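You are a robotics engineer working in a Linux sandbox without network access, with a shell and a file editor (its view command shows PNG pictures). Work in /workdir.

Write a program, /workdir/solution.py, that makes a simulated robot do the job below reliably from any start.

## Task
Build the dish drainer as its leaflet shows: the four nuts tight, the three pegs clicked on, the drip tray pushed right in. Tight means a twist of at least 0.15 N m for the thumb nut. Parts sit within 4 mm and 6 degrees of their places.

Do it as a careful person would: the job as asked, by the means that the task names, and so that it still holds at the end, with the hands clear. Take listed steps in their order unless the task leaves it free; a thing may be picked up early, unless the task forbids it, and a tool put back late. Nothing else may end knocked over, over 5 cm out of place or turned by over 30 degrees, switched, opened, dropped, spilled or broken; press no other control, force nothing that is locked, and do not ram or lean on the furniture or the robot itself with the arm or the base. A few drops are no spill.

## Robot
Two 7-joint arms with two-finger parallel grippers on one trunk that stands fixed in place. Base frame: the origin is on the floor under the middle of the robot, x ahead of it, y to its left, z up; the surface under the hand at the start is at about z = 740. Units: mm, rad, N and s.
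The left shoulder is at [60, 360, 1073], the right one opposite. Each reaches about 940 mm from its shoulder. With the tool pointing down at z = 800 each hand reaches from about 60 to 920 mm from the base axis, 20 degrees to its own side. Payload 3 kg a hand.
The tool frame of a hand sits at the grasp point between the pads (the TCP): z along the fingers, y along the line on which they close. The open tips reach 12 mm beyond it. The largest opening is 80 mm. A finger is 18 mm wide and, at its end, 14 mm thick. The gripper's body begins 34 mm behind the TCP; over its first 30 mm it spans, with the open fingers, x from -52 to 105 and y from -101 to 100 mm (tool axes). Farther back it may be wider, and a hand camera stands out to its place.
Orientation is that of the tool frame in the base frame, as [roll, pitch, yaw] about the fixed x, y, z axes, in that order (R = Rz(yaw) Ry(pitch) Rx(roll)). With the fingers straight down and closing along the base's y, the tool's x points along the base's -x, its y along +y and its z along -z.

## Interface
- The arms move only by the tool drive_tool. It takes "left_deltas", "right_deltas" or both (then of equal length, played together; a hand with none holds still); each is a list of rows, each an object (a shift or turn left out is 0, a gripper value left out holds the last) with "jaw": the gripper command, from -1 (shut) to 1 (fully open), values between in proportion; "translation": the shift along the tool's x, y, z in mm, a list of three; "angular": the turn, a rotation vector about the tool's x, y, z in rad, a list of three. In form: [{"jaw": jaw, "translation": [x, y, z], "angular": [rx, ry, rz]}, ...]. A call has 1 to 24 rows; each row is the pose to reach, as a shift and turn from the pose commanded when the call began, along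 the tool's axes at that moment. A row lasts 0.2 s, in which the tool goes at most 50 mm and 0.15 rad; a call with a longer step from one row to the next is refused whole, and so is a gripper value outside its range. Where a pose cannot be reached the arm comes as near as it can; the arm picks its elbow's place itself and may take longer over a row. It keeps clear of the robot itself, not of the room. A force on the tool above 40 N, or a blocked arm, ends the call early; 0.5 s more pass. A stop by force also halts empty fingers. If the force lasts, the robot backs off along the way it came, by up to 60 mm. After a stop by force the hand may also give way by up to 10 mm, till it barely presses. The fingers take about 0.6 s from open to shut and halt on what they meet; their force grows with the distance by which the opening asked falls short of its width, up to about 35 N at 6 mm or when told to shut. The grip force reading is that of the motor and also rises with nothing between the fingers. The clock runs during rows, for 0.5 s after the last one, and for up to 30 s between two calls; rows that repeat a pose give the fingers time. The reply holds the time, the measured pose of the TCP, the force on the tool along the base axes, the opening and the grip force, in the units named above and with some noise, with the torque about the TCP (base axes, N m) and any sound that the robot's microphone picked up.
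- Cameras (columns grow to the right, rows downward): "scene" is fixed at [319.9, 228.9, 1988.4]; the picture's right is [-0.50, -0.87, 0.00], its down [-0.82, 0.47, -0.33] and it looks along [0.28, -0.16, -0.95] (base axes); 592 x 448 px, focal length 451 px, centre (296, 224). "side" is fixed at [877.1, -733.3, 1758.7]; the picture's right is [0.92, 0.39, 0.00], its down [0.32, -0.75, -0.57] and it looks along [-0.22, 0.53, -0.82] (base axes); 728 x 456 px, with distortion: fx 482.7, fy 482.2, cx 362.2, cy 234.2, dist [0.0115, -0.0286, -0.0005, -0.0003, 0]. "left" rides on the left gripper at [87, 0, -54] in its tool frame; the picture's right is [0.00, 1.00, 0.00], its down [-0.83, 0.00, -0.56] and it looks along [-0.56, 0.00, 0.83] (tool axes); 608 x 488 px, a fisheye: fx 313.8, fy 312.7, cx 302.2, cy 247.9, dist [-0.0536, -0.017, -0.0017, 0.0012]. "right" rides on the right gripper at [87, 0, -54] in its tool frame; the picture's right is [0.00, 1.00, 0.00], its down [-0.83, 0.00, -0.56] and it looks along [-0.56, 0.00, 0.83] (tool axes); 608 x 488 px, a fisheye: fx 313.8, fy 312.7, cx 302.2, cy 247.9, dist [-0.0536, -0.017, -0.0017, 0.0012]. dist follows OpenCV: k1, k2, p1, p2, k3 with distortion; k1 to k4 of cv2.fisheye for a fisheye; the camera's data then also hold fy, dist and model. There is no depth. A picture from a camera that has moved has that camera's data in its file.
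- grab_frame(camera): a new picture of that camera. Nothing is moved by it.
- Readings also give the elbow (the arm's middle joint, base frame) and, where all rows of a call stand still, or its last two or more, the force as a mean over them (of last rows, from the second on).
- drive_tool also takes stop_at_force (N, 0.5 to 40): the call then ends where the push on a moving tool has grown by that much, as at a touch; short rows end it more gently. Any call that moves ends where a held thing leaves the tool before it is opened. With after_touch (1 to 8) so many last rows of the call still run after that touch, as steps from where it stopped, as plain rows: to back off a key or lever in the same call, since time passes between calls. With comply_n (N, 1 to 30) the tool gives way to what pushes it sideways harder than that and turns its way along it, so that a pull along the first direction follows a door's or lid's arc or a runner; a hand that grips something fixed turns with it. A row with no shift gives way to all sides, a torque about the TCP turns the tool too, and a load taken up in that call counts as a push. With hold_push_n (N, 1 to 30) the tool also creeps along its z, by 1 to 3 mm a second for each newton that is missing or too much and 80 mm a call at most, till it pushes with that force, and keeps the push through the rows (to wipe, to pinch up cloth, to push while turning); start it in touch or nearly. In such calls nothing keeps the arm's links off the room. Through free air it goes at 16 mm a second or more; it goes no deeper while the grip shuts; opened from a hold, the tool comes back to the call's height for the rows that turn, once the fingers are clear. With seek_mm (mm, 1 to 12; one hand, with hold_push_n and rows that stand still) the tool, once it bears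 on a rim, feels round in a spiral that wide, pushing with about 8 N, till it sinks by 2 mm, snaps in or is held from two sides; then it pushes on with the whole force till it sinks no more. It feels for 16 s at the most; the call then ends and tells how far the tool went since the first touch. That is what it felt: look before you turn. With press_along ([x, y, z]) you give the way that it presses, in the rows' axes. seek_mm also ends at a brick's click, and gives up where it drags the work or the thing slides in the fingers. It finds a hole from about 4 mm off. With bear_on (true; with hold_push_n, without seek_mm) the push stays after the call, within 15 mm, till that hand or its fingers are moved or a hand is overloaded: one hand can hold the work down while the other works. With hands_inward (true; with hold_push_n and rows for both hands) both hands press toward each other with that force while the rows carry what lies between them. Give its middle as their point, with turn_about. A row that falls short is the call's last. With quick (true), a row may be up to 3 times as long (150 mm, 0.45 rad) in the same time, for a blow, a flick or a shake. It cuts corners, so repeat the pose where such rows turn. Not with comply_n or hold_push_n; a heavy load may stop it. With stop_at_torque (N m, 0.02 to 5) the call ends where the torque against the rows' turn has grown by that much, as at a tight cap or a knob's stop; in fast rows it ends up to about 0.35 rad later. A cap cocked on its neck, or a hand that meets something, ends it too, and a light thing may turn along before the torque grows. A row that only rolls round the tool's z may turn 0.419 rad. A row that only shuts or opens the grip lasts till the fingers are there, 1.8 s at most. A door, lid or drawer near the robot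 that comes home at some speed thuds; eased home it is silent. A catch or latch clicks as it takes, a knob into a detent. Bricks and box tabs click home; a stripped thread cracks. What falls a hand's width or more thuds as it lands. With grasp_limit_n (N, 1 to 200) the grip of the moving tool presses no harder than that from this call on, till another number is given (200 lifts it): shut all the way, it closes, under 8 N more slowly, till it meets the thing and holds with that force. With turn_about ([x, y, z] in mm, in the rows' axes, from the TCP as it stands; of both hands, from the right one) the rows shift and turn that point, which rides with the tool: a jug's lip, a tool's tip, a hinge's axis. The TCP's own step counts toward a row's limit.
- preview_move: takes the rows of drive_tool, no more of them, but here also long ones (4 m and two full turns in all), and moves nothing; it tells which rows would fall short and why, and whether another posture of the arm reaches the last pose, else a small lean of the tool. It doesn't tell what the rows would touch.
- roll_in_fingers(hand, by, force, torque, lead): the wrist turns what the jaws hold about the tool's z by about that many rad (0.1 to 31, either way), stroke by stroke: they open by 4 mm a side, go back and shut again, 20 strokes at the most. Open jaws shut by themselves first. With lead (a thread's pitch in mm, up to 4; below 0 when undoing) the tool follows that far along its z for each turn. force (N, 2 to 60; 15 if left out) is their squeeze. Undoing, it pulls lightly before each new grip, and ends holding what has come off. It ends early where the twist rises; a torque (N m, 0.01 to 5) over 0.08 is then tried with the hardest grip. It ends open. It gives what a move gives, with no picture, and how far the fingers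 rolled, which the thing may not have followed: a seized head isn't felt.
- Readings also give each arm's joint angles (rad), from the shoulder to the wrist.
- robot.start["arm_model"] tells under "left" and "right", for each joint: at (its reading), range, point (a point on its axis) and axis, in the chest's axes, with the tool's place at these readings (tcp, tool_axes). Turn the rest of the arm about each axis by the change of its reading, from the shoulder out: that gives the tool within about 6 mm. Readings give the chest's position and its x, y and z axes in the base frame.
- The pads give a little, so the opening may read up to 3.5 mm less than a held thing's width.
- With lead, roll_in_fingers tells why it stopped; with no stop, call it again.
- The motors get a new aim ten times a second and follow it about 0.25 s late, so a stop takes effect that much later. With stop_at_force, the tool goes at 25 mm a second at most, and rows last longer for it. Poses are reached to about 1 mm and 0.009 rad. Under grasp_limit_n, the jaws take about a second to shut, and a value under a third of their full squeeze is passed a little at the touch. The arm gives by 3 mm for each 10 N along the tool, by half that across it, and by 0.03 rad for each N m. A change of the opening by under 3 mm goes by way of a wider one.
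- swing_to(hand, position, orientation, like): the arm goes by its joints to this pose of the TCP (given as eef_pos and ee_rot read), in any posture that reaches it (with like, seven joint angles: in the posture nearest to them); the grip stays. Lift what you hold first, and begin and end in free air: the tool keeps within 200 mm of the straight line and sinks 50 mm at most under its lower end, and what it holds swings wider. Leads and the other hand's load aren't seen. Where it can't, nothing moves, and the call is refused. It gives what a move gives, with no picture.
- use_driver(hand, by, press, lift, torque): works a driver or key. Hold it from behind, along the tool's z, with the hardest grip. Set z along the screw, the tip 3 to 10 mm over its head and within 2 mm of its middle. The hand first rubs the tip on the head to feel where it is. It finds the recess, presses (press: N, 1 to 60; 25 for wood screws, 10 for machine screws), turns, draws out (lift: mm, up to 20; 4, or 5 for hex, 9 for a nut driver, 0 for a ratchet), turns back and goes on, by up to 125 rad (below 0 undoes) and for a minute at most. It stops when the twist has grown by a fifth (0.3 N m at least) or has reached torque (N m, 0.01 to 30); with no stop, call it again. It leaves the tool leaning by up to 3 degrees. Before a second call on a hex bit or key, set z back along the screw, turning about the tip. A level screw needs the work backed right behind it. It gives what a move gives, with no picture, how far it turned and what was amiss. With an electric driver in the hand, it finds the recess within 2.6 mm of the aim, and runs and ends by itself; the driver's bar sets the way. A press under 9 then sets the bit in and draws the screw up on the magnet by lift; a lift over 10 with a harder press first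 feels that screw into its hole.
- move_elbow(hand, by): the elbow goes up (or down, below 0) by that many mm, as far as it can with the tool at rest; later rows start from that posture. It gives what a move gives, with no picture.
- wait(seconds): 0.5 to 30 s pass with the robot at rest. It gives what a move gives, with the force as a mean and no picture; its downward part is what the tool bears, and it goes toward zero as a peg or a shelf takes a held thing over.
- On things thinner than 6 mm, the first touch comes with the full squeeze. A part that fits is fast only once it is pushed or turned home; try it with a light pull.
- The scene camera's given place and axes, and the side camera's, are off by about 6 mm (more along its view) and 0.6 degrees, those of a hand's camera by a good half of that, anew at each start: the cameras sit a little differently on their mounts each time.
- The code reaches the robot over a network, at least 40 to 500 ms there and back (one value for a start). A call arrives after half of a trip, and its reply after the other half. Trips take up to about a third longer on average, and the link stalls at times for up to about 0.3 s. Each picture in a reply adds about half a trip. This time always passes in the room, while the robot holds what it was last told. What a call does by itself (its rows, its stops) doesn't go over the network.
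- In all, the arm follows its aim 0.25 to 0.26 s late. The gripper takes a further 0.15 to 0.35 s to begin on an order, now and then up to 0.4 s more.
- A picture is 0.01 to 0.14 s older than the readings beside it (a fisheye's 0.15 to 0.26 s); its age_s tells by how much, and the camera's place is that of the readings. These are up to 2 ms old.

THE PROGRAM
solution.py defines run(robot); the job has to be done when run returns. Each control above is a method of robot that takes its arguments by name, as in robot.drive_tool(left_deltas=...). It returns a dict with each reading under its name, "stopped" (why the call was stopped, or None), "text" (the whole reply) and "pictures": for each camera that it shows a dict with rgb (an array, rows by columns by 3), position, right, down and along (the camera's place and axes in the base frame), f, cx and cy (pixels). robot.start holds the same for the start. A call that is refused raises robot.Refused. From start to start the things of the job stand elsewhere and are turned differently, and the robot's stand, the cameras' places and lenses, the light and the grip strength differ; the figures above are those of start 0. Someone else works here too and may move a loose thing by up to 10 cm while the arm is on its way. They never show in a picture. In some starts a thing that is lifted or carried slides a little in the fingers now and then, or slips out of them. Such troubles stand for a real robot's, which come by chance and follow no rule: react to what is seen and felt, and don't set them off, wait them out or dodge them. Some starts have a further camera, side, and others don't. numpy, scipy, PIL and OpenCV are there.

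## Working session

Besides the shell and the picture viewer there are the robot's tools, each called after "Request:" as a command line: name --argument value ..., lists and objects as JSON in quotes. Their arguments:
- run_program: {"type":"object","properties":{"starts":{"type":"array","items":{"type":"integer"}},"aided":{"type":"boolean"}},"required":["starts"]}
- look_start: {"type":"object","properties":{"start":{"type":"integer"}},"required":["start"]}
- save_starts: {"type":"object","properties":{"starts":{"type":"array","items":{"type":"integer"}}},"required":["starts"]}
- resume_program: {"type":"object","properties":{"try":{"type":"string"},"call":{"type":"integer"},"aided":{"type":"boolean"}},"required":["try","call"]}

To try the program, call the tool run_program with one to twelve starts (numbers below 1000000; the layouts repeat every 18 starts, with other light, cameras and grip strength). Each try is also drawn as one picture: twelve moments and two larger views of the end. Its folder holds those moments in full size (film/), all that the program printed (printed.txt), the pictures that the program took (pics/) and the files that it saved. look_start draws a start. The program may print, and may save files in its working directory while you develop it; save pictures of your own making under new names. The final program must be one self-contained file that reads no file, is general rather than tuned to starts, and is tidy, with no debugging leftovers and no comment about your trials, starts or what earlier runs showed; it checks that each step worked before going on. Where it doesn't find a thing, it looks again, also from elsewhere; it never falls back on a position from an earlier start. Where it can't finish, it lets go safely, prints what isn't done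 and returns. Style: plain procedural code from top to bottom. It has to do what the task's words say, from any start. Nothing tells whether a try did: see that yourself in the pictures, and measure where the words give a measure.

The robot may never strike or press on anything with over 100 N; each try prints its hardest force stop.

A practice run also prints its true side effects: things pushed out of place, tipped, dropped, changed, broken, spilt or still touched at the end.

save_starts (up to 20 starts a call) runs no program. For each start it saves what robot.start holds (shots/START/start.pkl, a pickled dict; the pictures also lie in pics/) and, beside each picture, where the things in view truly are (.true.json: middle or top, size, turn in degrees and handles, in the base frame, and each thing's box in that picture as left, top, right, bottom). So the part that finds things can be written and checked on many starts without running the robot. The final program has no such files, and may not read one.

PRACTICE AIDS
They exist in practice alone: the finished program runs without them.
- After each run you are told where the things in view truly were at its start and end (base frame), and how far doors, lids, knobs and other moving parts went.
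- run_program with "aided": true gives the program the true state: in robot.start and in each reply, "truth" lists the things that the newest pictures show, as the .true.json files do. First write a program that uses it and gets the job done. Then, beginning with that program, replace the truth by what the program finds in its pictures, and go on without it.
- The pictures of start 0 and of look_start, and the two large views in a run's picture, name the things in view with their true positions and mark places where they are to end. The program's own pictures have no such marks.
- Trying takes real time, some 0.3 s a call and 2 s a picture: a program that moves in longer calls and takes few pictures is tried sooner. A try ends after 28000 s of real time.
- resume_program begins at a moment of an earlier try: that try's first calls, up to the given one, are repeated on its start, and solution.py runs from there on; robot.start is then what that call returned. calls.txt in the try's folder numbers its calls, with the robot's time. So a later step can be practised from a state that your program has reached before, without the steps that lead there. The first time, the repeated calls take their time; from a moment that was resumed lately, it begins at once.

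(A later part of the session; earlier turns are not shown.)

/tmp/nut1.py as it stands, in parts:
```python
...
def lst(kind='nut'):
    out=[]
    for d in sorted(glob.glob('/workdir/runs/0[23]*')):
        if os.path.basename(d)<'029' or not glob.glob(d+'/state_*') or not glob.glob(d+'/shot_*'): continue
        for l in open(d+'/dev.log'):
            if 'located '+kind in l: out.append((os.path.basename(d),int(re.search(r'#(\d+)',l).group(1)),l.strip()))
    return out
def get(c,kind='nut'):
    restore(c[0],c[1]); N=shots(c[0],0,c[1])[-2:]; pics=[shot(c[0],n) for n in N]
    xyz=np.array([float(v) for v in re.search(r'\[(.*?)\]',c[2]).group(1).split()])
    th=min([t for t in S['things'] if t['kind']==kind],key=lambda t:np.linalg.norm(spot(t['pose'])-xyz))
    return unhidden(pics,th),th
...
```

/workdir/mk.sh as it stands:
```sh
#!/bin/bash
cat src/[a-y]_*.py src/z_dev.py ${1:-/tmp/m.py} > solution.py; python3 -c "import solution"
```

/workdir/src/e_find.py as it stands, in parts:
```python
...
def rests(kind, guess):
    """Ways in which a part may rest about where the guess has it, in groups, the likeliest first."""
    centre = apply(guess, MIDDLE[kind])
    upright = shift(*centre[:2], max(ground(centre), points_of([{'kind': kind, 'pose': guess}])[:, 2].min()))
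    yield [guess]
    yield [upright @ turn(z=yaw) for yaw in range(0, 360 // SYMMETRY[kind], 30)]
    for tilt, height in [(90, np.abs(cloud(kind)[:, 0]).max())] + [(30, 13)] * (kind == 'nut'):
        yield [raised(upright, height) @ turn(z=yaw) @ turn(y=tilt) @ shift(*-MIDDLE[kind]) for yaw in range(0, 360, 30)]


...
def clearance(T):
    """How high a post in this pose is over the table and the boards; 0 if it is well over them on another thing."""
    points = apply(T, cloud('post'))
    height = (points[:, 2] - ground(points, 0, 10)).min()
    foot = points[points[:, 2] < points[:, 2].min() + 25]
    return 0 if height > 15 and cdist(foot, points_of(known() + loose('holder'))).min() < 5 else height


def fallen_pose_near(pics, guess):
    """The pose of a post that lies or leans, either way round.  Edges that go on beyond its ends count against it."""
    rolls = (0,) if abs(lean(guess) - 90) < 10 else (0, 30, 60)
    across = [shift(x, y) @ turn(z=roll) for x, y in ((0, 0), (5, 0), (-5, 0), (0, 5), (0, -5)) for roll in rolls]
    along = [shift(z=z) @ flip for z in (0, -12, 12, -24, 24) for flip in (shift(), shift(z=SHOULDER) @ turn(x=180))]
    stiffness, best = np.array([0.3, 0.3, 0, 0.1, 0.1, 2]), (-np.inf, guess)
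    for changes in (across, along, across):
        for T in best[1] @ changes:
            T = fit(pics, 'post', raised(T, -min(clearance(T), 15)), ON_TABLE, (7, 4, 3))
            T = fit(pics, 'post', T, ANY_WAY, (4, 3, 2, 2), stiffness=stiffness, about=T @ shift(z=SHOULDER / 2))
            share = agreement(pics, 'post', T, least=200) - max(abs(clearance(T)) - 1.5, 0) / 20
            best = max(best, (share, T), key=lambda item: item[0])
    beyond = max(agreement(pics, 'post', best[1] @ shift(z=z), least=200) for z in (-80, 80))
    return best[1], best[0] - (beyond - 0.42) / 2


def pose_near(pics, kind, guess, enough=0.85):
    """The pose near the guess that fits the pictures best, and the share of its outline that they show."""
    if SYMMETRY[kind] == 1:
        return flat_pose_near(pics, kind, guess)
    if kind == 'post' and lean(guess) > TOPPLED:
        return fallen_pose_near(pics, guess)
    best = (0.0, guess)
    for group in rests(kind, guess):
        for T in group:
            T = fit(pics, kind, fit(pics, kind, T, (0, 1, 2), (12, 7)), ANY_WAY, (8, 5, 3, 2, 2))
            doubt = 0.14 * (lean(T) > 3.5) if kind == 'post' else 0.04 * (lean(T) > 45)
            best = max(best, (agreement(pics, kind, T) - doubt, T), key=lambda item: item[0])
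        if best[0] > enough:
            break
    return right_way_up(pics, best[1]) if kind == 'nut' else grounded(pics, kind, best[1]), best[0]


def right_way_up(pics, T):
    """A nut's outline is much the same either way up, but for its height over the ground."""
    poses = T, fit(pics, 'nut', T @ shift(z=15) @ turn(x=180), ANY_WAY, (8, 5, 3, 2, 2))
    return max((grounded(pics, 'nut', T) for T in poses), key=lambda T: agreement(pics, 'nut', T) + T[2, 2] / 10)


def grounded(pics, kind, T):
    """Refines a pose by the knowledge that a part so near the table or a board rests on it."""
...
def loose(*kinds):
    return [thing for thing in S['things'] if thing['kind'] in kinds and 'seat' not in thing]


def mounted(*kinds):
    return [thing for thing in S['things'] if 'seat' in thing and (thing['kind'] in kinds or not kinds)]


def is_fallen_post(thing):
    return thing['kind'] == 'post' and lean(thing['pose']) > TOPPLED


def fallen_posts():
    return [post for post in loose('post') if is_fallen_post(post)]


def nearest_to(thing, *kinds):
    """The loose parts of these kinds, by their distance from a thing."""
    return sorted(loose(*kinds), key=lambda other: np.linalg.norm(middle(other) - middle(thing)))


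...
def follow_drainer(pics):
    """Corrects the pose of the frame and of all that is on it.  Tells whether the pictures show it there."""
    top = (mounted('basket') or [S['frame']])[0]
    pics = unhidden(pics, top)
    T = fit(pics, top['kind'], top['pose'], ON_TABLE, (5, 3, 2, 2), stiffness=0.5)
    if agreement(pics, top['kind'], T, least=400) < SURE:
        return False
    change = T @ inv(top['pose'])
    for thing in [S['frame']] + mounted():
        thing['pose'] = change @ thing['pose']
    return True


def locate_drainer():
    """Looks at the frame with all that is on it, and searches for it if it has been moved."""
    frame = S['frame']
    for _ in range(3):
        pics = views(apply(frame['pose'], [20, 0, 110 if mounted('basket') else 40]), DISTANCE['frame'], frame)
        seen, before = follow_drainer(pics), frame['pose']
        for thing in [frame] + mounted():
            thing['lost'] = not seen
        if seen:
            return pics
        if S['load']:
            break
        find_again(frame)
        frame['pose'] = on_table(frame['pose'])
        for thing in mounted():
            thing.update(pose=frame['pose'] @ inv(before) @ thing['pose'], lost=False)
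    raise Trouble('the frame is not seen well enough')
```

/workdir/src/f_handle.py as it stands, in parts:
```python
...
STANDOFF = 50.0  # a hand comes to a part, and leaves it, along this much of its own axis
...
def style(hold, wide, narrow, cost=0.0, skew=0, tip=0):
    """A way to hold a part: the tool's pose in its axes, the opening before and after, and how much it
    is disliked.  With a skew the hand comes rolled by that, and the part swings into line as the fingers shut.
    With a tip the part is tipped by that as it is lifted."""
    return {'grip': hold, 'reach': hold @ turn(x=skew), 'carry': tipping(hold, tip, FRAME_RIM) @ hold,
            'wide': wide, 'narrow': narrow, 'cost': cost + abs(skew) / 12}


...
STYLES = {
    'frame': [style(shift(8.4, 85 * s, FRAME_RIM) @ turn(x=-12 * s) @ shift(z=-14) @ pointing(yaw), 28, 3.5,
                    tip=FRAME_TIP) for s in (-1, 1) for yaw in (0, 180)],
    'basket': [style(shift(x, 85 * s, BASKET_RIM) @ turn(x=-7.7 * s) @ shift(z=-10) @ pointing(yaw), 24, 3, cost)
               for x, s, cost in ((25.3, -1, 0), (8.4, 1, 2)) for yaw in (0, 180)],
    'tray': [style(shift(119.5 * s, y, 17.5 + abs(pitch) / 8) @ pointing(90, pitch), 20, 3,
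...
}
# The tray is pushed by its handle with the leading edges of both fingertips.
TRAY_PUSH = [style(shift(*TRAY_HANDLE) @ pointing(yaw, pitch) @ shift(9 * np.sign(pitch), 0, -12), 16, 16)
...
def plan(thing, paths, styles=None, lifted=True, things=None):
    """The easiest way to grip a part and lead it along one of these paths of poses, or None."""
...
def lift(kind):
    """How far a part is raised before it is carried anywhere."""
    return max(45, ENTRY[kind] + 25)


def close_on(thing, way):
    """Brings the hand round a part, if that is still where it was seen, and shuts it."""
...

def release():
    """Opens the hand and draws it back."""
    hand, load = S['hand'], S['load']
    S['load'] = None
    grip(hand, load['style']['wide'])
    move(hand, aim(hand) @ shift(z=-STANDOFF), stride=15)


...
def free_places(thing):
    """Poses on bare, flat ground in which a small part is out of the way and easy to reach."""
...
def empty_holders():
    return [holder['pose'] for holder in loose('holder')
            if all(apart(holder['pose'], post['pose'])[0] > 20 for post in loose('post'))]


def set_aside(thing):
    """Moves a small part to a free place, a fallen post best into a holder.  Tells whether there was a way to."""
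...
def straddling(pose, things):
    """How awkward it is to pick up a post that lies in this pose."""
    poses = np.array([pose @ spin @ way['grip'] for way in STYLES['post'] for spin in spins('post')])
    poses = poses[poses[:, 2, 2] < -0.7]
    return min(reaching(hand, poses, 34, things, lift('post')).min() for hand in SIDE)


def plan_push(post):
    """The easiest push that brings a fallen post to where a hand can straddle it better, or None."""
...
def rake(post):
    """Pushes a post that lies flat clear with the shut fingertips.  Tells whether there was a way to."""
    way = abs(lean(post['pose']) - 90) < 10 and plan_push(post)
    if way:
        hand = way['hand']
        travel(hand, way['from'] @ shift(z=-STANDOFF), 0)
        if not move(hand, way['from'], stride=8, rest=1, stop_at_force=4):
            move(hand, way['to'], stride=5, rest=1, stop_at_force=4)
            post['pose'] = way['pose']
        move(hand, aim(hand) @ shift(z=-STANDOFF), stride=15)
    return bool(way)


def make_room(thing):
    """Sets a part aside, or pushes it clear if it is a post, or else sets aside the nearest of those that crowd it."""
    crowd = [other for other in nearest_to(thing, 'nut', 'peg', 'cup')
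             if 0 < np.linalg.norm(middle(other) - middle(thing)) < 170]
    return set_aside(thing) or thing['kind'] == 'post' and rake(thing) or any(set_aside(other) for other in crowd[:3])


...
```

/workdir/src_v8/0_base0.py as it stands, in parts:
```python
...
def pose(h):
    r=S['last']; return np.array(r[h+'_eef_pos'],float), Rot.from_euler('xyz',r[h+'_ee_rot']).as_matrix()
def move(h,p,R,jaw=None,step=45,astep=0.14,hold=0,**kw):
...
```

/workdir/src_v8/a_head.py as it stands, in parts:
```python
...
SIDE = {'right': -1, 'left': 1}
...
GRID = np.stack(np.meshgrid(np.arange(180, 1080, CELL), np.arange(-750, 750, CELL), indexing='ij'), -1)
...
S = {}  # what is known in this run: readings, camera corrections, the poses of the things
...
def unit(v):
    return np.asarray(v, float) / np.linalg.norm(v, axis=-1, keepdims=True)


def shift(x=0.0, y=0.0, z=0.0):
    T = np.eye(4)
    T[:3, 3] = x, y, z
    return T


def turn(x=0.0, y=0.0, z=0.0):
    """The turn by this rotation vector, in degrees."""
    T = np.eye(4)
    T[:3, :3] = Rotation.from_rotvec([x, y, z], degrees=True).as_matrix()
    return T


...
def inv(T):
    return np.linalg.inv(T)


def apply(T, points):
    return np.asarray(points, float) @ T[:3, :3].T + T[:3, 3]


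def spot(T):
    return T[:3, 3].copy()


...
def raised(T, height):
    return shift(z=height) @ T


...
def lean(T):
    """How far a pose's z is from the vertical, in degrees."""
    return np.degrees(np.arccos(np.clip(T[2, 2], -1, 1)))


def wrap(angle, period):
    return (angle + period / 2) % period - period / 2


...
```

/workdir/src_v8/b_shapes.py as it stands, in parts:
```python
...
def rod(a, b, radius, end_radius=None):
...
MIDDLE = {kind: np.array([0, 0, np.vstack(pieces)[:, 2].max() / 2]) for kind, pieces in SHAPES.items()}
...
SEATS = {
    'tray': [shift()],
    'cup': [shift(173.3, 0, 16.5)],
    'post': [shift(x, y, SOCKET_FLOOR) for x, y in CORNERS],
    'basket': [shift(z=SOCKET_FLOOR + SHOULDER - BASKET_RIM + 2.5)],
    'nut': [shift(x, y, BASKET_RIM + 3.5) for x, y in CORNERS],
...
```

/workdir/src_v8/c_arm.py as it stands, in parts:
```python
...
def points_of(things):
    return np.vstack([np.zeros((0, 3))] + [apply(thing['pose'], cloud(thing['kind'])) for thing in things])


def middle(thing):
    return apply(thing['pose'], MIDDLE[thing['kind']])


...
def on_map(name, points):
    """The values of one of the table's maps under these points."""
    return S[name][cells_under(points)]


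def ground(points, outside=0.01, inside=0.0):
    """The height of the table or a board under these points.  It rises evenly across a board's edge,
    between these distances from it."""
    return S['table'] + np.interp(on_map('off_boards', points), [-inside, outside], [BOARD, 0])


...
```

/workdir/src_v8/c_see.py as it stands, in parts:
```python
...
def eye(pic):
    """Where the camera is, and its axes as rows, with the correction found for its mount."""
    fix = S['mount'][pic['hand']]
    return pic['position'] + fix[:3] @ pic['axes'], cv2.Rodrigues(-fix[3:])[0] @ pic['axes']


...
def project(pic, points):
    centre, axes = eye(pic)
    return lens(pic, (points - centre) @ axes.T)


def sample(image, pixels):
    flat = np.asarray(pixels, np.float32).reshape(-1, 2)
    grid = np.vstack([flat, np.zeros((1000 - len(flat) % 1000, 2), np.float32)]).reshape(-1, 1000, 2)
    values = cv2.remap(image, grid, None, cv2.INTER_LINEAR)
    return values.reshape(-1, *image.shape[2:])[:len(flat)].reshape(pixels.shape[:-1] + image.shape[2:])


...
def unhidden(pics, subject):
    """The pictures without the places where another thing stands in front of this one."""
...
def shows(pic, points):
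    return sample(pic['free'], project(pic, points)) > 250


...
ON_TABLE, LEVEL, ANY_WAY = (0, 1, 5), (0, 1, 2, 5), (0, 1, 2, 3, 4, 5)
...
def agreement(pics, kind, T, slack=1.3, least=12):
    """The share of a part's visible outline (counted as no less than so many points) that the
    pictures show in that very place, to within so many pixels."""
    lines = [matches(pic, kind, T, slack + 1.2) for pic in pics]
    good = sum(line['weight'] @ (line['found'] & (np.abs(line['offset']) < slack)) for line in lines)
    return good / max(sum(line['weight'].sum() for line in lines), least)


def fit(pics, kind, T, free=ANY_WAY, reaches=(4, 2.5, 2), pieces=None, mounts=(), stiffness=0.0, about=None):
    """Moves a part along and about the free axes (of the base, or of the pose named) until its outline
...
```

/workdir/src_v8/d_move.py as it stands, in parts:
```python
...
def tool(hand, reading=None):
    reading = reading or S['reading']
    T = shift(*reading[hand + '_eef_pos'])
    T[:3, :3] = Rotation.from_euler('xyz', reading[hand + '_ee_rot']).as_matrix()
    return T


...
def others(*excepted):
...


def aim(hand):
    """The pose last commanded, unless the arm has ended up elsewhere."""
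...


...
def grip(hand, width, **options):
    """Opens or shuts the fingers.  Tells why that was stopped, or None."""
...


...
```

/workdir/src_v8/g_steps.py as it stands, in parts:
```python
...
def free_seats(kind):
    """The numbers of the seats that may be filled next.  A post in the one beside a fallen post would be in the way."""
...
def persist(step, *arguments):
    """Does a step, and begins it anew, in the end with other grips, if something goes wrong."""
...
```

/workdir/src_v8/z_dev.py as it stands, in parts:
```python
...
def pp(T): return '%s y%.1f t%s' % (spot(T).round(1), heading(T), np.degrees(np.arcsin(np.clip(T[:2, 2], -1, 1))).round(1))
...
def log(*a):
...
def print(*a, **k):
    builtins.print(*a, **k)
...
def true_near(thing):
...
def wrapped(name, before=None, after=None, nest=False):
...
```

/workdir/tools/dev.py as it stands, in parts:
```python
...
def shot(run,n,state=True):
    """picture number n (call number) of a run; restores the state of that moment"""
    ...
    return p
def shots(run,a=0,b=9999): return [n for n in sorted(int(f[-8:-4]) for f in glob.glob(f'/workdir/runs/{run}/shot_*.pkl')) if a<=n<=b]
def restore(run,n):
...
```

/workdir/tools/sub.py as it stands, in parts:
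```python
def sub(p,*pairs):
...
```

```bash
cd /workdir; python3 - <<'E'
import sys; sys.path.insert(0,'tools')
from sub import sub
sub('src/e_find.py',
('''    """A nut's outline is much the same either way up, but for its height over the ground."""
    poses = T, fit(pics, 'nut', T @ shift(z=15) @ turn(x=180), ANY_WAY, (8, 5, 3, 2, 2))
    return max((grounded(pics, 'nut', T) for T in poses), key=lambda T: agreement(pics, 'nut', T) + T[2, 2] / 10)
''','''    """A nut's outline is much the same either way up.  Its height over the ground and its hole tell which it is."""
    poses = T, fit(pics, 'nut', T @ shift(z=15) @ turn(x=180), ANY_WAY, (8, 5, 3, 2, 2))
    poses = [grounded(pics, 'nut', T) for T in poses]
    return max(poses, key=lambda T: agreement(pics, 'nut', T) + T[2, 2] / 8 + sum(hole(pic, T) for pic in pics))


def hole(pic, T):
    """How much a picture speaks for (or, below 0, against) a hole in the flat end of a nut in this pose."""
    rings = [apply(T, rod((0, 0, 0), (0, 0, 0.1), radius)) for radius in (1.5, 7)]
    if unit(spot(T) - eye(pic)[0]) @ T[:3, 2] < 0.35 or not shows(pic, rings[1]).all():
        return 0
    inner, outer = (np.log(sample(pic['rgb'], project(pic, ring)).mean(1) + 5) for ring in rings)
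    return min(np.abs(inner - np.median(outer)).mean(), 0.4) - 0.2
'''),
('''        yield [raised(upright, height) @ turn(z=yaw) @ turn(y=tilt) @ shift(*-MIDDLE[kind]) for yaw in range(0, 360, 30)]
''','''        tilted = turn(y=tilt) @ shift(*-MIDDLE[kind])
        yield [raised(upright, height) @ turn(z=yaw) @ tilted for yaw in range(0, 360, 30)]
'''))
E
./mk.sh /tmp/m0.py; awk 'length>120 {print FILENAME": "FNR": "length}' src/[a-y]_*.py
cat > /tmp/nut3.py <<'E'
from nut1 import *
def one(c):
    pics,th=get(c); rec=[]; H=[]
    rw=solution.right_way_up
    def f(pics,T):
        rec.append(lean(T))
        for P in (T, fit(pics, 'nut', T @ shift(z=15) @ turn(x=180), ANY_WAY, (8, 5, 3, 2, 2))):
            P=grounded(pics,'nut',P); rec.append(agreement(pics,'nut',P)); H.extend(hole(p,P) for p in pics)
        return rw(pics,T)
    solution.right_way_up=f
    T,s=pose_near(pics,'nut',th['pose']); solution.right_way_up=rw
    return [lean(T),s]+rec+H,c
if __name__=='__main__':
    import multiprocessing as mp
    R=mp.Pool(2).map(one,lst(),1)
    A=np.array([r for r,c in R if r[0]<6]); print(np.percentile(A[:,-2:],[0,5,25,50,75,95,100]))
    for r,c in R:
        if r[0]>15 or r[4]>r[3] or sum(r[-2:])>0: print(np.round(r,2),c[0],c[1],c[2][-9:])
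E
cd /tmp; python3 nut3.py
```

```text
[-0.19 -0.19 -0.18 -0.16 -0.15  0.    0.2 ]
[ 0.    1.    0.78  1.    0.34  0.    0.    0.18 -0.05] 029_start37 565 y5 tilt 0
[35.15  0.82 34.93  0.8   0.67  0.    0.   -0.18  0.  ] 029_start40 505 3 tilt 35
[30.96  0.86 30.55  0.51  0.64  0.    0.    0.    0.  ] 029_start41 434 7 tilt 27
[27.87  0.58 28.32  0.56  0.47  0.    0.    0.    0.  ] 029_start41 539 0 tilt 27
[28.34  0.69 29.82  0.63  0.54  0.    0.    0.    0.  ] 029_start41 579 4 tilt 27
[26.06  0.92 25.44  0.92  0.84  0.    0.   -0.15 -0.18] 029_start43 628 3 tilt 25
[90.91  0.66 90.24  0.65  0.6   0.2   0.    0.   -0.1 ] 029_start46 522 7 tilt 90
[30.05  0.85 30.67  0.75  0.75  0.    0.    0.    0.  ] 030_start41 408 6 tilt 27
[27.81  0.66 30.06  0.63  0.62  0.    0.    0.    0.  ] 030_start41 513 4 tilt 27
[88.32  0.65 89.34  0.71  0.61  0.2   0.    0.   -0.02] 033_start1000 413 0.2] 0.68
[0.   1.   0.35 1.   0.47 0.   0.   0.2  0.2 ] 033_start1002 615  0.] 1.00
[31.23  0.81 30.6   0.68  0.73  0.    0.    0.    0.  ] 034_start2003 566 6 tilt 27
[179.22   0.96   1.44   0.59   0.98   0.     0.     0.2    0.2 ] 034_start2005 817  tilt 180
[179.1   1.    1.7   0.6   1.    0.    0.    0.2   0.2] 034_start2005 837  tilt 180
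[178.84   0.98   0.25   0.58   0.99   0.     0.     0.15   0.2 ] 034_start2005 862  tilt 180
[178.25   0.81   2.59   0.48   0.95   0.     0.     0.2    0.2 ] 034_start2005 893  tilt 180
[22.93  0.9  22.89  0.9   0.57  0.    0.   -0.09 -0.14] 034_start2005 899 7 tilt 23
[89.25  0.95 89.36  0.99  0.77  0.2   0.    0.    0.15] 034_start2009 669 2 tilt 90
```

```bash
cd /workdir; python3 - <<'E'
import sys; sys.path.insert(0,'tools')
from sub import sub
sub('src/e_find.py',
('''    poses = [grounded(pics, 'nut', T) for T in poses]
    return max(poses, key=lambda T: agreement(pics, 'nut', T) + T[2, 2] / 8 + sum(hole(pic, T) for pic in pics))
''','''    return max(poses, key=lambda T: T[2, 2] / 8 + agreement(pics, 'nut', grounded(pics, 'nut', T))
               + sum(hole(pic, T) for pic in pics))
'''),
('''    return right_way_up(pics, best[1]) if kind == 'nut' else grounded(pics, kind, best[1]), best[0]
''','''    return grounded(pics, kind, right_way_up(pics, best[1]) if kind == 'nut' else best[1]), best[0]
'''))
E
./mk.sh /tmp/m0.py; awk 'length>120 {print FILENAME": "FNR": "length}' src/[a-y]_*.py
sed -i 's/P=grounded(pics,.nut.,P); rec.append(agreement(pics,.nut.,P));/rec.append(agreement(pics,"nut",grounded(pics,"nut",P)));/' /tmp/nut3.py; cd /tmp; python3 nut3.py | grep -v "tilt 2[357]\|tilt 35"
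```

```text
[-0.19 -0.18 -0.17 -0.16 -0.15  0.    0.2 ]
[90.91  0.66 90.24  0.65  0.6   0.2   0.    0.   -0.1 ] 029_start46 522 7 tilt 90
[ 0.    0.86  2.6   0.75  0.24  0.    0.   -0.16  0.2 ] 029_start48 490 -3 tilt 0
[88.32  0.65 89.34  0.71  0.61  0.2   0.    0.   -0.05] 033_start1000 413 0.2] 0.68
[ 0.    1.    0.35  1.    0.47  0.    0.   -0.17  0.2 ] 033_start1002 615  0.] 1.00
[179.22   0.96   1.44   0.59   0.98   0.     0.     0.2    0.2 ] 034_start2005 817  tilt 180
[179.1   1.    1.7   0.6   1.    0.    0.    0.2   0.2] 034_start2005 837  tilt 180
[178.84   0.98   0.25   0.58   0.99   0.     0.     0.15   0.2 ] 034_start2005 862  tilt 180
[178.25   0.81   2.59   0.48   0.95   0.     0.     0.2    0.2 ] 034_start2005 893  tilt 180
[89.25  0.95 89.36  0.99  0.77  0.2   0.    0.    0.  ] 034_start2009 669 2 tilt 90
[ 0.    1.    0.3   1.    0.44  0.    0.   -0.02  0.2 ] 034_start2011 552 -3 tilt 0
```

```bash
cd /workdir; for r in 034_start2001 034_start2002 034_start2008 033_start1011; do echo $r; grep -B7 -m1 "post is out of reach" runs/$r/dev.log | cut -c1-170; done; diff <(sed -n '/^def pushes/,/^def hover/p' runs/034_start2001/solution.py) <(sed -n '/^def pushes/,/^def hover/p' solution.py) | wc -l
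```

```text
034_start2001
 940.5 #429  again post [753.1 -71.9 748.1] y105.8 t[-16.3  73.7] ERR [-0.3 -0.8  3.3] y-0 tilt 90
 957.2 #434  located post [753.3 -71.3 746.2] y109.3 t[-16.3  73.7] 0.86 ERR [-0.1 -0.2  0.3] y3 tilt 90
 957.2 #434  set aside post
 968.7 #440    located post [753.9 -71.3 744.8] y109.2 t[-16.5  73.5] 0.82 ERR [ 0.2 -0.2 -0.4] y3 tilt 90
 988.2 #449    located post [753.1 -71.4 745.8] y109.9 t[-16.1  73.9] 0.81 ERR [-0.1 -0.2  0.1] y4 tilt 90
 988.2 #449  rake?
 988.2 #449  raked False [753.1 -71.4 745.8] y109.9 t[-16.1  73.9]
 988.2 #449  PRINT Setback: the post is out of reach.
034_start2002
1284.3 #568    lowered [-0.6 -0.8 -0.2] y-0.1 t[-0.3 -0.2] [-0.6 -0.3 -0.3] True
1299.3 #576  located post [ 710.4 -122.5  745.8] y-118.2 t[-30.3 -59.4] 0.83 ERR [-0.7 -0.4  0.3] y-28 tilt 87
1299.3 #576  set aside post
1309.1 #580    located post [ 710.1 -122.7  745.8] y-118.2 t[-29.9 -59.7] 0.83 ERR [-0.6 -0.8  0.7] y-28 tilt 87
1318.0 #584    located post [ 710.  -122.7  745.9] y-118.4 t[-29.6 -60. ] 0.81 ERR [-0.3 -1.   1.4] y-28 tilt 87
1318.0 #584  rake?
1318.0 #584  raked False [ 710.  -122.7  745.9] y-118.4 t[-29.6 -60. ]
1318.0 #584  PRINT Setback: the post is out of reach.
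034_start2008
1320.7 #503    lowered [ 0.4 -1.   0.2] y-0.3 t[-0.   0.1] [ 0.7 -0.5 -0.2] True
1356.9 #517  located post [ 626.6 -219.   754.4] y153.4 t[-62.5  27.5] 0.78 ERR [-1.4 -0.5  0.1] y0 tilt 90
1356.9 #517  set aside post
1387.0 #527    located post [ 627.7 -219.2  753.9] y152.4 t[-62.7  27.3] 0.65 ERR [-0.4 -0.9  0. ] y-1 tilt 90
1416.4 #536    located post [ 627.4 -219.1  754. ] y152.5 t[-62.7  27.3] 0.69 ERR [-0.8 -0.7  0.1] y-1 tilt 90
1416.4 #536  rake?
1416.4 #536  raked False [ 627.4 -219.1  754. ] y152.5 t[-62.7  27.3]
1416.4 #536  PRINT Setback: the post is out of reach.
033_start1011
 976.8 #408  set aside post
 992.5 #413    located post [ 626.  -302.1  752.8] y154.6 t[-63.6  26.4] 0.91 
 992.5 #413  set aside peg
1006.5 #418    located peg [ 579.  -369.2  747.9] y0.0 t[0. 0.] 0.99 
1028.5 #428    closed right peg cost 0.4 pitch 15 w 12.5 path 0
1031.4 #430    regard [ 0.  -0.   0.1] r[ 0. -0.  0.] 1.00 
1045.5 #437    lowered [-0.5 -1.   0.2] y-0.0 t[ 0.2 -0.2] [ 0.3 -0.2 -0.3] True
1049.4 #439  PRINT Setback: the post is out of reach.
30
```

```bash
cd /workdir; cat > /tmp/oor.py <<'E'
import sys; sys.path.insert(0,'/workdir/tools')
from cases import *
solution.log=lambda *a:None
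ims=[]
for run,n in (('034_start2001',449),('034_start2002',584),('034_start2008',536),('033_start1011',413)):
    restore(run,n); p=shot(run,shots(run,0,n)[-1]); S['tried']=[]
    th=fallen_posts()[0]; t0=time.time()
    im=np.full((360,360,3),255,np.uint8); c=middle(th)[:2]
    def dots(P,col):
        for x,y in (P[:,:2]-c)*0.7: cv2.circle(im,(int(180-y),int(180-x)),1,col,-1)
    dots(GRID[np.abs(S['off_boards'])<4],(200,170,100)); dots(GRID[np.abs(S['off_table'])<4],(150,150,150))
    dots(points_of(others(th)),(0,0,0)); dots(points_of([th]),(255,0,0))
    for k in range(4):
        paths=[[raised(S['frame']['pose']@SEATS['post'][k],z) for z in (0,lift('post'))] for k in free_seats('post')]; txt=''
        for name,P in (('seat',paths),('holder',[[p,raised(p,67)] for p in empty_holders()]),('aside',[[p,raised(p,67)] for p in free_places(th)])):
            w=P and plan(th,P); txt+=' %s %s'%(name,w and '%.1f'%w['cost'])
        if txt.count('None')<3: print(run,k,txt); break
        w=plan_push(th); print(run,k,txt,'push',w and ('%.1f'%w['cost'],w['hand']),'%.0fs'%(time.time()-t0))
        if not w: break
        th['pose']=w['pose']; dots(points_of([th]),(0,0,255))
    ims.append(im)
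from PIL import Image
Image.fromarray(np.hstack(ims)).save('/workdir/view/oor.png')
E
cd /tmp; python3 oor.py
```

```text
034_start2001 0  seat None holder None aside None push None 5s
034_start2002 0  seat None holder None aside None push None 3s
034_start2008 0  seat None holder None aside None push None 5s
033_start1011 0  seat None holder None aside None push ('5.5', 'right') 12s
033_start1011 1  seat None holder None aside None push ('4.1', 'right') 24s
033_start1011 2  seat 4.0 holder 3.7 aside 5.1
```

View /workdir/view/oor.png

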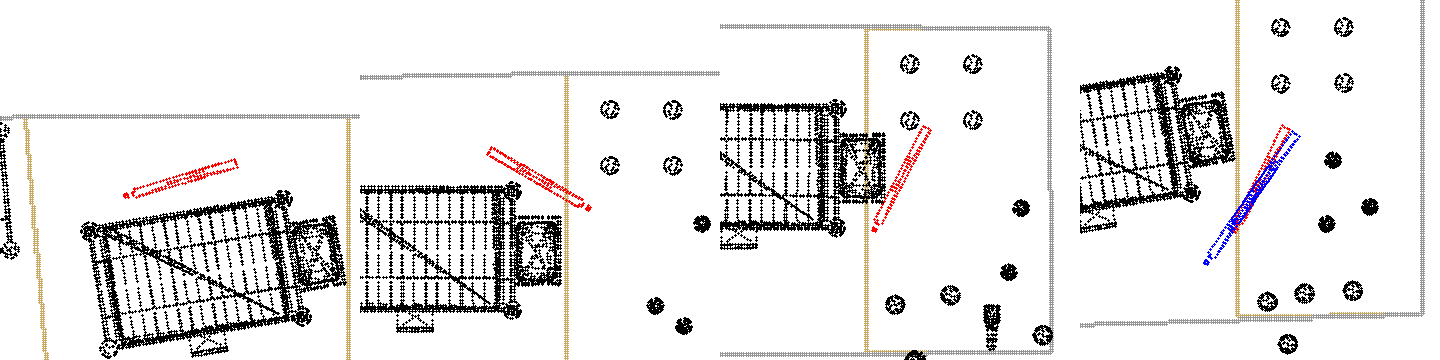

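```bash
cd /workdir; python3 - <<'E'
import sys; sys.path.insert(0,'tools')
from sub import sub
sub('src/f_handle.py',
('''def make_room(thing):
    """Sets a part aside, or pushes it clear if it is a post, or else sets aside the nearest of those that crowd it."""
    crowd = [other for other in nearest_to(thing, 'nut', 'peg', 'cup')
             if 0 < np.linalg.norm(middle(other) - middle(thing)) < 170]
    return set_aside(thing) or thing['kind'] == 'post' and rake(thing) or any(set_aside(other) for other in crowd[:3])
''','''def plan_slide(post):
    """The shortest free shift of the drainer, never away from its tray, that gives a hand room at a fallen post."""
    frame, things = S['frame']['pose'], others(post, *drainer())
    fixed, body = [thing for thing in things if thing['kind'] not in ('nut', 'peg')], points_of(drainer())
    wanted = min(straddling(post['pose'], fixed + drainer()) - 0.8, straddling(post['pose'], fixed) + 0.5)
    gap = min(cdist(body, points_of([post])).min() - 1, 4)
    for offset in sorted(product(range(-90, 91, 15), range(-160, -19, 20)), key=np.linalg.norm):
        steps = np.outer(np.linspace(1, 0.1, 10), frame[:3, :2] @ offset)
        feet = np.array([spot(frame @ seat) for seat in SEATS['post']]) + steps[0]
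        if on_map('off_boards', feet).min() < 18 or on_map('off_table', feet).max() > -10:
            continue
        moved = [dict(thing, pose=shift(*steps[0]) @ thing['pose']) for thing in drainer()]
        if straddling(post['pose'], fixed + moved) < wanted and all(
                cdist(body + step, points_of(near)).min() > least
                for near, least in (([post], gap), (things, 6)) for step in steps):
            return shift(*steps[0])
    return None


def slide_drainer(post):
    """Draws the drainer by the frame's rim away from a fallen post.  Tells whether there was a way to."""
    frame = S['frame']
    locate_drainer()
    change = plan_slide(post)
    way = change is not None and plan(frame, [[change @ frame['pose']]], FRAME_SLIDE, lifted=False)
    if way:
        close_on(frame, way)
        hand, start = way['hand'], tool(way['hand'])
        move(hand, change @ aim(hand), stride=4, rest=1, stop_at_force=20)
        shift_drainer(shift(*(spot(tool(hand)) - spot(start))[:2]))
        let_go(frame)
        locate_drainer()
    return bool(way)


def make_room(thing):
    """Sets a part aside, or gets it clear if it is a post, or else sets aside the nearest of those that crowd it."""
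    crowd = [other for other in nearest_to(thing, 'nut', 'peg', 'cup')
             if 0 < np.linalg.norm(middle(other) - middle(thing)) < 170]
    return (set_aside(thing) or thing['kind'] == 'post' and (rake(thing) or slide_drainer(thing))
            or any(set_aside(other) for other in crowd[:3]))
'''),
('''def release():
    """Opens the hand and draws it back."""
    hand, load = S['hand'], S['load']
    S['load'] = None
    grip(hand, load['style']['wide'])
    move(hand, aim(hand) @ shift(z=-STANDOFF), stride=15)
''','''def let_go(thing):
    """Opens the hand and draws it back."""
    hand, S['load'] = S['hand'], None
    grip(hand, thing['style']['wide'])
    move(hand, aim(hand) @ shift(z=-STANDOFF), stride=15)


def release():
    let_go(S['load'])
'''),
('''# The tray is pushed by its handle''','''FRAME_SLIDE = [style(way['grip'], way['wide'], way['narrow']) for way in STYLES['frame']]
# The tray is pushed by its handle'''))
sub('src/e_find.py',
('''def is_fallen_post(thing):''','''def drainer():
    return [S['frame']] + mounted()


def shift_drainer(change):
    """Notes that the frame has moved, with all that is on it."""
    for thing in drainer():
        thing['pose'] = change @ thing['pose']


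def is_fallen_post(thing):'''),
('''    change = T @ inv(top['pose'])
    for thing in [S['frame']] + mounted():
        thing['pose'] = change @ thing['pose']
    return True
''','''    shift_drainer(T @ inv(top['pose']))
    return True
'''),
('''        for thing in [frame] + mounted():
''','''        for thing in drainer():
'''))
E
./mk.sh /tmp/m0.py; awk 'length>120 {print FILENAME": "FNR": "length}' src/[a-y]_*.py
python3 - <<'E'
s=open('/tmp/oor.py').read()
s=s.replace("        if not w: break\n","""        if not w:
            ch=plan_slide(th); print('   slide',None if ch is None else spot(ch),'%.0fs'%(time.time()-t0))
            if ch is None: break
            w=plan(S['frame'],[[ch@S['frame']['pose']]],FRAME_SLIDE,lifted=False); print('   way',w and (w['cost'],w['hand'],spot(w['style']['grip'])))
            shift_drainer(ch); dots(points_of(drainer())[::3],(0,160,0)); continue
""")
open('/tmp/oor.py','w').write(s)
E
cd /tmp; python3 oor.py
```

```text
034_start2001 0  seat None holder None aside None push None 5s
   slide None 8s
034_start2002 0  seat None holder None aside None push None 4s
   slide [-59.91  60.09   0.  ] 6s
   way (np.float64(0.2833860324481279), 'left', array([ 8.4 , 82.09, 52.51]))
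034_start2002 1  seat 5.4 holder 3.4 aside 4.5
034_start2008 0  seat None holder None aside None push None 4s
   slide [-59.85  30.3    0.  ] 6s
   way (np.float64(0.3613606048066188), 'left', array([ 8.4 , 82.09, 52.51]))
034_start2008 1  seat None holder None aside 6.6
033_start1011 0  seat None holder None aside None push ('5.5', 'right') 8s
033_start1011 1  seat None holder None aside None push ('4.1', 'right') 16s
033_start1011 2  seat 4.0 holder 3.7 aside 5.1
```

```bash
cd /workdir; cat > /tmp/oor2.py <<'E'
import sys; sys.path.insert(0,'/workdir/tools')
from cases import *
run,n='034_start2001',449
restore(run,n); p=shot(run,shots(run,0,n)[-1]); S['tried']=[]
post=fallen_posts()[0]
frame, things = S['frame']['pose'], others(post, *drainer())
fixed, body = [thing for thing in things if thing['kind'] not in ('nut', 'peg')], points_of(drainer())
print(pp(frame),straddling(post['pose'], fixed))
for offset in product((-60,0,60), range(-160, -59, 40)):
    steps = np.outer(np.linspace(1, 0.1, 10), frame[:3, :2] @ offset)
    feet = np.array([spot(frame @ seat) for seat in SEATS['post']]) + steps[0]
    moved = [dict(thing, pose=shift(*steps[0]) @ thing['pose']) for thing in drainer()]
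    print(offset,on_map('off_boards', feet).min(),on_map('off_table', feet).max(),straddling(post['pose'], fixed + moved),min(cdist(body + step, points_of(things)).min() for step in steps))
print([(t['kind'],spot(t['pose']).round()) for t in things])
E
cd /tmp; python3 oor2.py
```

```text
[595.9 -14.  740.4] y-80.6 t[0. 0.] inf
(-60, -160) 31.1814 21.0 inf 0.4934786788551796
(-60, -120) 29.362799 -21.0 inf 0.5564257833609765
(-60, -80) 27.0 -63.0 inf 9.05083245894619
(0, -160) 42.0 12.0 inf 0.2629939788422796
(0, -120) 48.0 -33.0 inf 0.35602107280280343
(0, -80) 54.0 -72.0 inf 0.4917465866602606
(60, -160) -21.0 3.0 inf 0.5875605468582317
(60, -120) -15.0 -39.0 inf 0.6974079787736052
(60, -80) -6.0 -78.0 inf 0.8584260349872944
[('basket', array([703., 397., 748.])), ('peg', array([ 489., -360.,  748.])), ('peg', array([ 513., -422.,  748.])), ('peg', array([ 447., -156.,  740.])), ('nut', array([ 389., -329.,  748.])), ('nut', array([ 377., -276.,  748.])), ('nut', array([ 393., -398.,  748.])), ('nut', array([ 317., -305.,  740.])), ('holder', array([ 690., -295.,  748.])), ('holder', array([ 689., -385.,  748.])), ('holder', array([ 769., -295.,  748.])), ('holder', array([ 769., -385.,  748.]))]
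```

```bash
cd /workdir; cat > /tmp/oor2.py <<'E'
import sys; sys.path.insert(0,'/workdir/tools')
from cases import *
for run,n in (('034_start2001',449),('034_start2002',584),('034_start2008',536),('033_start1011',413)):
    restore(run,n); pics=[shot(run,k) for k in shots(run,0,n)[-2:]]; S['tried']=[]
    post=fallen_posts()[0]
    frame, things = S['frame']['pose'], others(post, *drainer())
    fixed = [thing for thing in things if thing['kind'] not in ('nut', 'peg')]
    T=post['pose']; print(np.degrees(np.arcsin(T[2,:3])),clearance(T),straddling(T, fixed))
    T,s=pose_near(unhidden(pics,post),'post',T); print('  ',s,np.degrees(np.arcsin(T[2,:3])),clearance(T),straddling(T, fixed))
E
cd /tmp; python3 oor2.py
```

```text
[-87.19   2.75   0.58] -1.860199490921218 inf
   0.8487419035689244 [-87.54   2.44   0.26] -1.3210312773999249 inf
[-85.55   1.77   4.08] -0.8867307717919175 0.0
   0.8575532213666981 [-85.23   1.5    4.53] -0.7238527097038059 0.0
[-89.73  -0.25   0.09] -0.2939578987694631 0.9032555666352597
   0.7544838934246791 [-88.56  -1.44   0.08] -0.3480924808976624 1.491173577934473
[-89.23   0.75  -0.16] -0.48871228479765705 0.9838083427663973
   0.9577026911117876 [-88.69   1.19   0.57] -1.1605458320576645 0.34698952093288293
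```

```bash
cd /workdir; python3 - <<'E'
import sys; sys.path.insert(0,'tools')
from sub import sub
sub('src/e_find.py',
('''    return best[1], best[0] - (beyond - 0.42) / 2
''','''    return on_its_face(pics, best[1]), best[0] - (beyond - 0.42) / 2


def lies_flat(T):
    return abs(lean(T) - 90) < 10


def on_its_face(pics, T):
    """Refines the pose of a post by the knowledge that one that lies flat on the ground rests on a face."""
    if not lies_flat(T) or abs(clearance(T)) > 4:
        return T
    T = T @ turn(z=wrap(np.degrees(np.arctan2(T[2, 1], T[2, 0])), 90))
    return fit(pics, 'post', raised(T, -clearance(T)), ON_TABLE, (3, 2))
'''),
('''    rolls = (0,) if abs(lean(guess) - 90) < 10 else (0, 30, 60)''','''    rolls = (0,) if lies_flat(guess) else (0, 30, 60)'''))
sub('src/f_handle.py',('''abs(lean(post['pose']) - 90) < 10 and plan_push''','''lies_flat(post['pose']) and plan_push'''))
E
./mk.sh /tmp/m0.py; cd /tmp; python3 oor2.py; sed -i "s/    th=fallen_posts()\[0\]; t0/    pics=[shot(run,k) for k in shots(run,0,n)[-2:]]; th=fallen_posts()[0]; th['pose']=pose_near(unhidden(pics,th),'post',th['pose'])[0]; t0/" oor.py; python3 oor.py
```

```text
[-87.19   2.75   0.58] -1.860199490921218 inf
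   0.8487419035689244 [-89.74  -0.     0.26] 0.0 0.364546152321648
[-85.55   1.77   4.08] -0.8867307717919175 0.0
   0.8575532213666981 [-85.47   0.     4.53] 0.0 0.0
[-89.73  -0.25   0.09] -0.2939578987694631 0.9032555666352597
   0.7544838934246791 [-89.92   0.     0.08] 0.0 0.6204197928747538
[-89.23   0.75  -0.16] -0.48871228479765705 0.9838083427663973
   0.9577026911117876 [-89.43   0.     0.57] 0.0 0.08552392059964305
034_start2001 0  seat None holder None aside None push None 4s
   slide [-56.76 -24.57   0.  ] 6s
   way (np.float64(0.5449949814788384), 'left', array([ 8.4 , 82.09, 52.51]))
034_start2001 1  seat 6.5 holder 8.6 aside 6.8
034_start2002 0  seat None holder None aside None push None 4s
   slide [-59.91  60.09   0.  ] 6s
   way (np.float64(0.2833860324481279), 'left', array([ 8.4 , 82.09, 52.51]))
034_start2002 1  seat 5.0 holder 3.0 aside 4.1
034_start2008 0  seat None holder None aside None push None 4s
   slide [-39.7  60.2   0. ] 7s
   way (np.float64(0.29787626772102604), 'left', array([ 8.4 , 82.09, 52.51]))
034_start2008 1  seat None holder 13.2 aside 6.5
033_start1011 0  seat None holder None aside None push ('2.2', 'right') 7s
033_start1011 1  seat None holder 8.5 aside 6.8
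```

```bash
cd /workdir; grep -E "^ *(449|448)\b" runs/034_start2001/calls.txt | cut -c1-150; head -3 runs/034_start2001/calls.txt | cut -c1-150; grep -n "\.start" src/[a-y]_*.py; cat > tools/hook_resume.py <<'E'


import glob
RESUMES = [('034_start2001', 449), ('034_start2002', 584), ('034_start2008', 536), ('034_start2005', 893), ('034_start2000', 270), ('034_start2004', 242), ('034_start2006', 266), ('034_start2007', 277)]
def build():
    def last(run, pre, n): return pickle.load(open(max(f for f in glob.glob('/workdir/runs/%s/%s_*.pkl' % (run, pre)) if int(f[-8:-4]) <= n), 'rb'))
    run, n = min(RESUMES, key=lambda c: abs(last(c[0], 'shot', c[1])['read']['time_s'] - S['reading']['time_s']) + np.linalg.norm(np.subtract(last(c[0], 'shot', c[1])['read']['right_eef_pos'], S['reading']['right_eef_pos'])))
    S.update(last(run, 'state', n)); S.update(last(run, 'shot', n)['S']); S['calls'] = n; S['depth'] = 0
    S['aim'] = {hand: tool(hand) for hand in SIDE}
    S['robot'].start.setdefault('arm_model', pickle.load(open('/workdir/shots/0/start.pkl', 'rb'))['arm_model'])
    log('RESUME', run, n)
    try:
        if mounted('basket'):
            nut = min(loose('nut'), key=urgency); S['tried'] = []
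            persist(make_room, nut); persist(fit_nut)
        else:
            while any('lost' in post for post in loose('post')):
                persist(fit_part, 'post')
        persist(fit_tray); persist(park)
    except Exception:
        log(traceback.format_exc()); raise
wrapped('rake', lambda t: log('rake?'), lambda r, t: log('raked', r, pp(t['pose'])), nest=True)
wrapped('slide_drainer', lambda t: log('slide?'), lambda r, t: log('slid', r, pp(S['frame']['pose'])), nest=True)
wrapped('find_again', None, lambda r, t: log('again', t['kind'], pp(t['pose']), true_near(t)))
E
for c in "2000 268" "2004 240" "2006 264" "2007 275"; do set -- $c; ls runs/034_start$1/shot_* | sed 's/.*shot_0*//;s/.pkl//' | awk -v n=$2 '$1>=n' | head -1; done
```

```text
448 988.2 s drive_tool
449 988.3 s grab_frame
1 2.8 s drive_tool
2 5.2 s drive_tool
3 8.3 s drive_tool
src/c_arm.py:6:    arm, start = S['robot'].start['arm_model'][hand], S['robot'].start
src/c_arm.py:22:    low, high = np.transpose(S['robot'].start['arm_model'][hand]['range'])
src/e_find.py:404:    start = S['robot'].start
src/g_steps.py:317:    arm = S['robot'].start['arm_model'][hand]
src/g_steps.py:441:    S.update(robot=robot, reading=robot.start, table=740.0, clouds={}, things=[], load=None, hand='left')
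270
243
266
278
```

```bash
cd /workdir; sed -i "s/2004', 242/2004', 243/; s/2007', 277/2007', 278/" tools/hook_resume.py; sed -i "s/    S\['aim'\] = {hand: tool(hand) for hand in SIDE}/    S['aim'] = {hand: tool(hand) for hand in SIDE}; S['lowest'] = S['table']/" tools/hook_resume.py; ./mk.sh tools/hook_resume.py
```

```text
(no output)
```

Request:
resume_program --try "034_start2001" --call 449 --aided true

```text
start 2001: the program ran to its end; ended at 1762 s after 375 calls; force stops 0; side effects: none; picture: runs/036_start2001/film.png
truly, at the start (base frame, mm): drainer frame middle [578.0, -35.0, 776.0], turned 26.0 degrees; drainer drip tray middle [454.0, 377.0, 760.0], turned -85.0 degrees; square post middle [689.0, -295.0, 831.0], turned -90.0 degrees; square post middle [689.0, -385.0, 831.0], turned -90.0 degrees; square post middle [769.0, -295.0, 831.0], turned -90.0 degrees; square post middle [769.0, -385.0, 831.0], turned -90.0 degrees; upper basket middle [694.0, 397.0, 774.0], turned -85.0 degrees; drainer cutlery cup middle [669.0, -464.0, 798.0], turned -3.0 degrees; thumb nut middle [377.0, -276.0, 757.0], turned 175.0 degrees; thumb nut middle [389.0, -329.0, 757.0], turned -32.0 degrees; thumb nut middle [317.0, -305.0, 749.0], turned -75.0 degrees; thumb nut middle [393.0, -398.0, 757.0], turned 98.0 degrees; glass peg middle [504.0, -253.0, 779.0], turned -75.0 degrees; glass peg middle [489.0, -360.0, 779.0], turned -90.0 degrees; glass peg middle [513.0, -422.0, 779.0], turned -117.0 degrees
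truly, at the end (base frame, mm): drainer frame middle [533.0, 19.0, 776.0], turned -83.0 degrees; drainer drip tray middle [370.0, 31.0, 752.0], turned -90.0 degrees; square post middle [689.0, -295.0, 831.0], turned -93.0 degrees; square post middle [689.0, -385.0, 831.0], turned -90.0 degrees; square post middle [769.0, -295.0, 831.0], turned -90.0 degrees; square post middle [769.0, -385.0, 831.0], turned -90.0 degrees; upper basket middle [694.0, 397.0, 774.0], turned -85.0 degrees; drainer cutlery cup middle [556.0, -123.0, 828.0], turned -83.0 degrees; thumb nut middle [377.0, -276.0, 757.0], turned 175.0 degrees; thumb nut middle [389.0, -329.0, 757.0], turned -32.0 degrees; thumb nut middle [317.0, -305.0, 749.0], turned -75.0 degrees; thumb nut middle [393.0, -398.0, 757.0], turned 98.0 degrees; glass peg middle [504.0, -253.0, 779.0], turned -75.0 degrees; glass peg middle [489.0, -360.0, 779.0], turned -90.0 degrees; glass peg middle [513.0, -422.0, 779.0], turned -117.0 degrees
Setback: the fingers did not get the post.
Setback: the fingers did not get the post.
Setback: the post is out of reach.
Setback: the post is out of reach.
Setback: the post is out of reach.
Setback: the post is not seen well enough.
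Giving up: the same step has gone wrong again and again.
Not done: 1 x post, 1 x basket, 4 x nut, 3 x peg.
```

```bash
cd /workdir; head -12 runs/036_start2001/dev.log | cut -c1-170; grep -n "" runs/036_start2001/calls.txt | sed -n '1,2p'; grep -m3 "TEST DROP\|no longer" runs/034_start2001/dev.log | cut -c1-150
```

```text
 978.8 #449  RESUME 034_start2001 449
 978.8 #449  == fit_part post
 998.7 #455  FIND AGAIN post
1021.2 #468  found post ['[520.   31.2 773.8] y8.7 t[81.3  8.7]']
1021.2 #468  again post [520.   31.2 773.8] y8.7 t[81.3  8.7] ERR [-86.5 338.8 -57.4] y12 tilt 0
1031.8 #473  located post [657.9  51.7 778.3] y-171.7 t[-81.5  -8.3] 0.79 ERR [-113.6  334.6  -49.7] y11 tilt 0
1045.8 #480  PRINT Setback: the fingers did not get the post.
1045.8 #480  RECOVER
1056.8 #487  located post [506.7  29.4 783.9] y8.6 t[81.4  8.6] 0.78 ERR [-99.7 336.9 -47. ] y12 tilt 0
1071.0 #494  PRINT Setback: the fingers did not get the post.
1071.0 #494  RECOVER
1083.1 #501  located post [506.6  29.3 779.1] y8.6 t[81.4  8.6] 0.74 ERR [-99.8 336.7 -51.9] y12 tilt 0
1:1 2.8 s drive_tool
2:2 5.2 s drive_tool
 601.1 #282  TEST DROP ('post', 2) [ 641.6 -173.7  882.5] y56.1 t[-0.6  1. ]
 923.3 #419  TEST DROP ('post', 3) [738.8 -52.2 891.4] y2.8 t[ 0.8 -0.1]
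```

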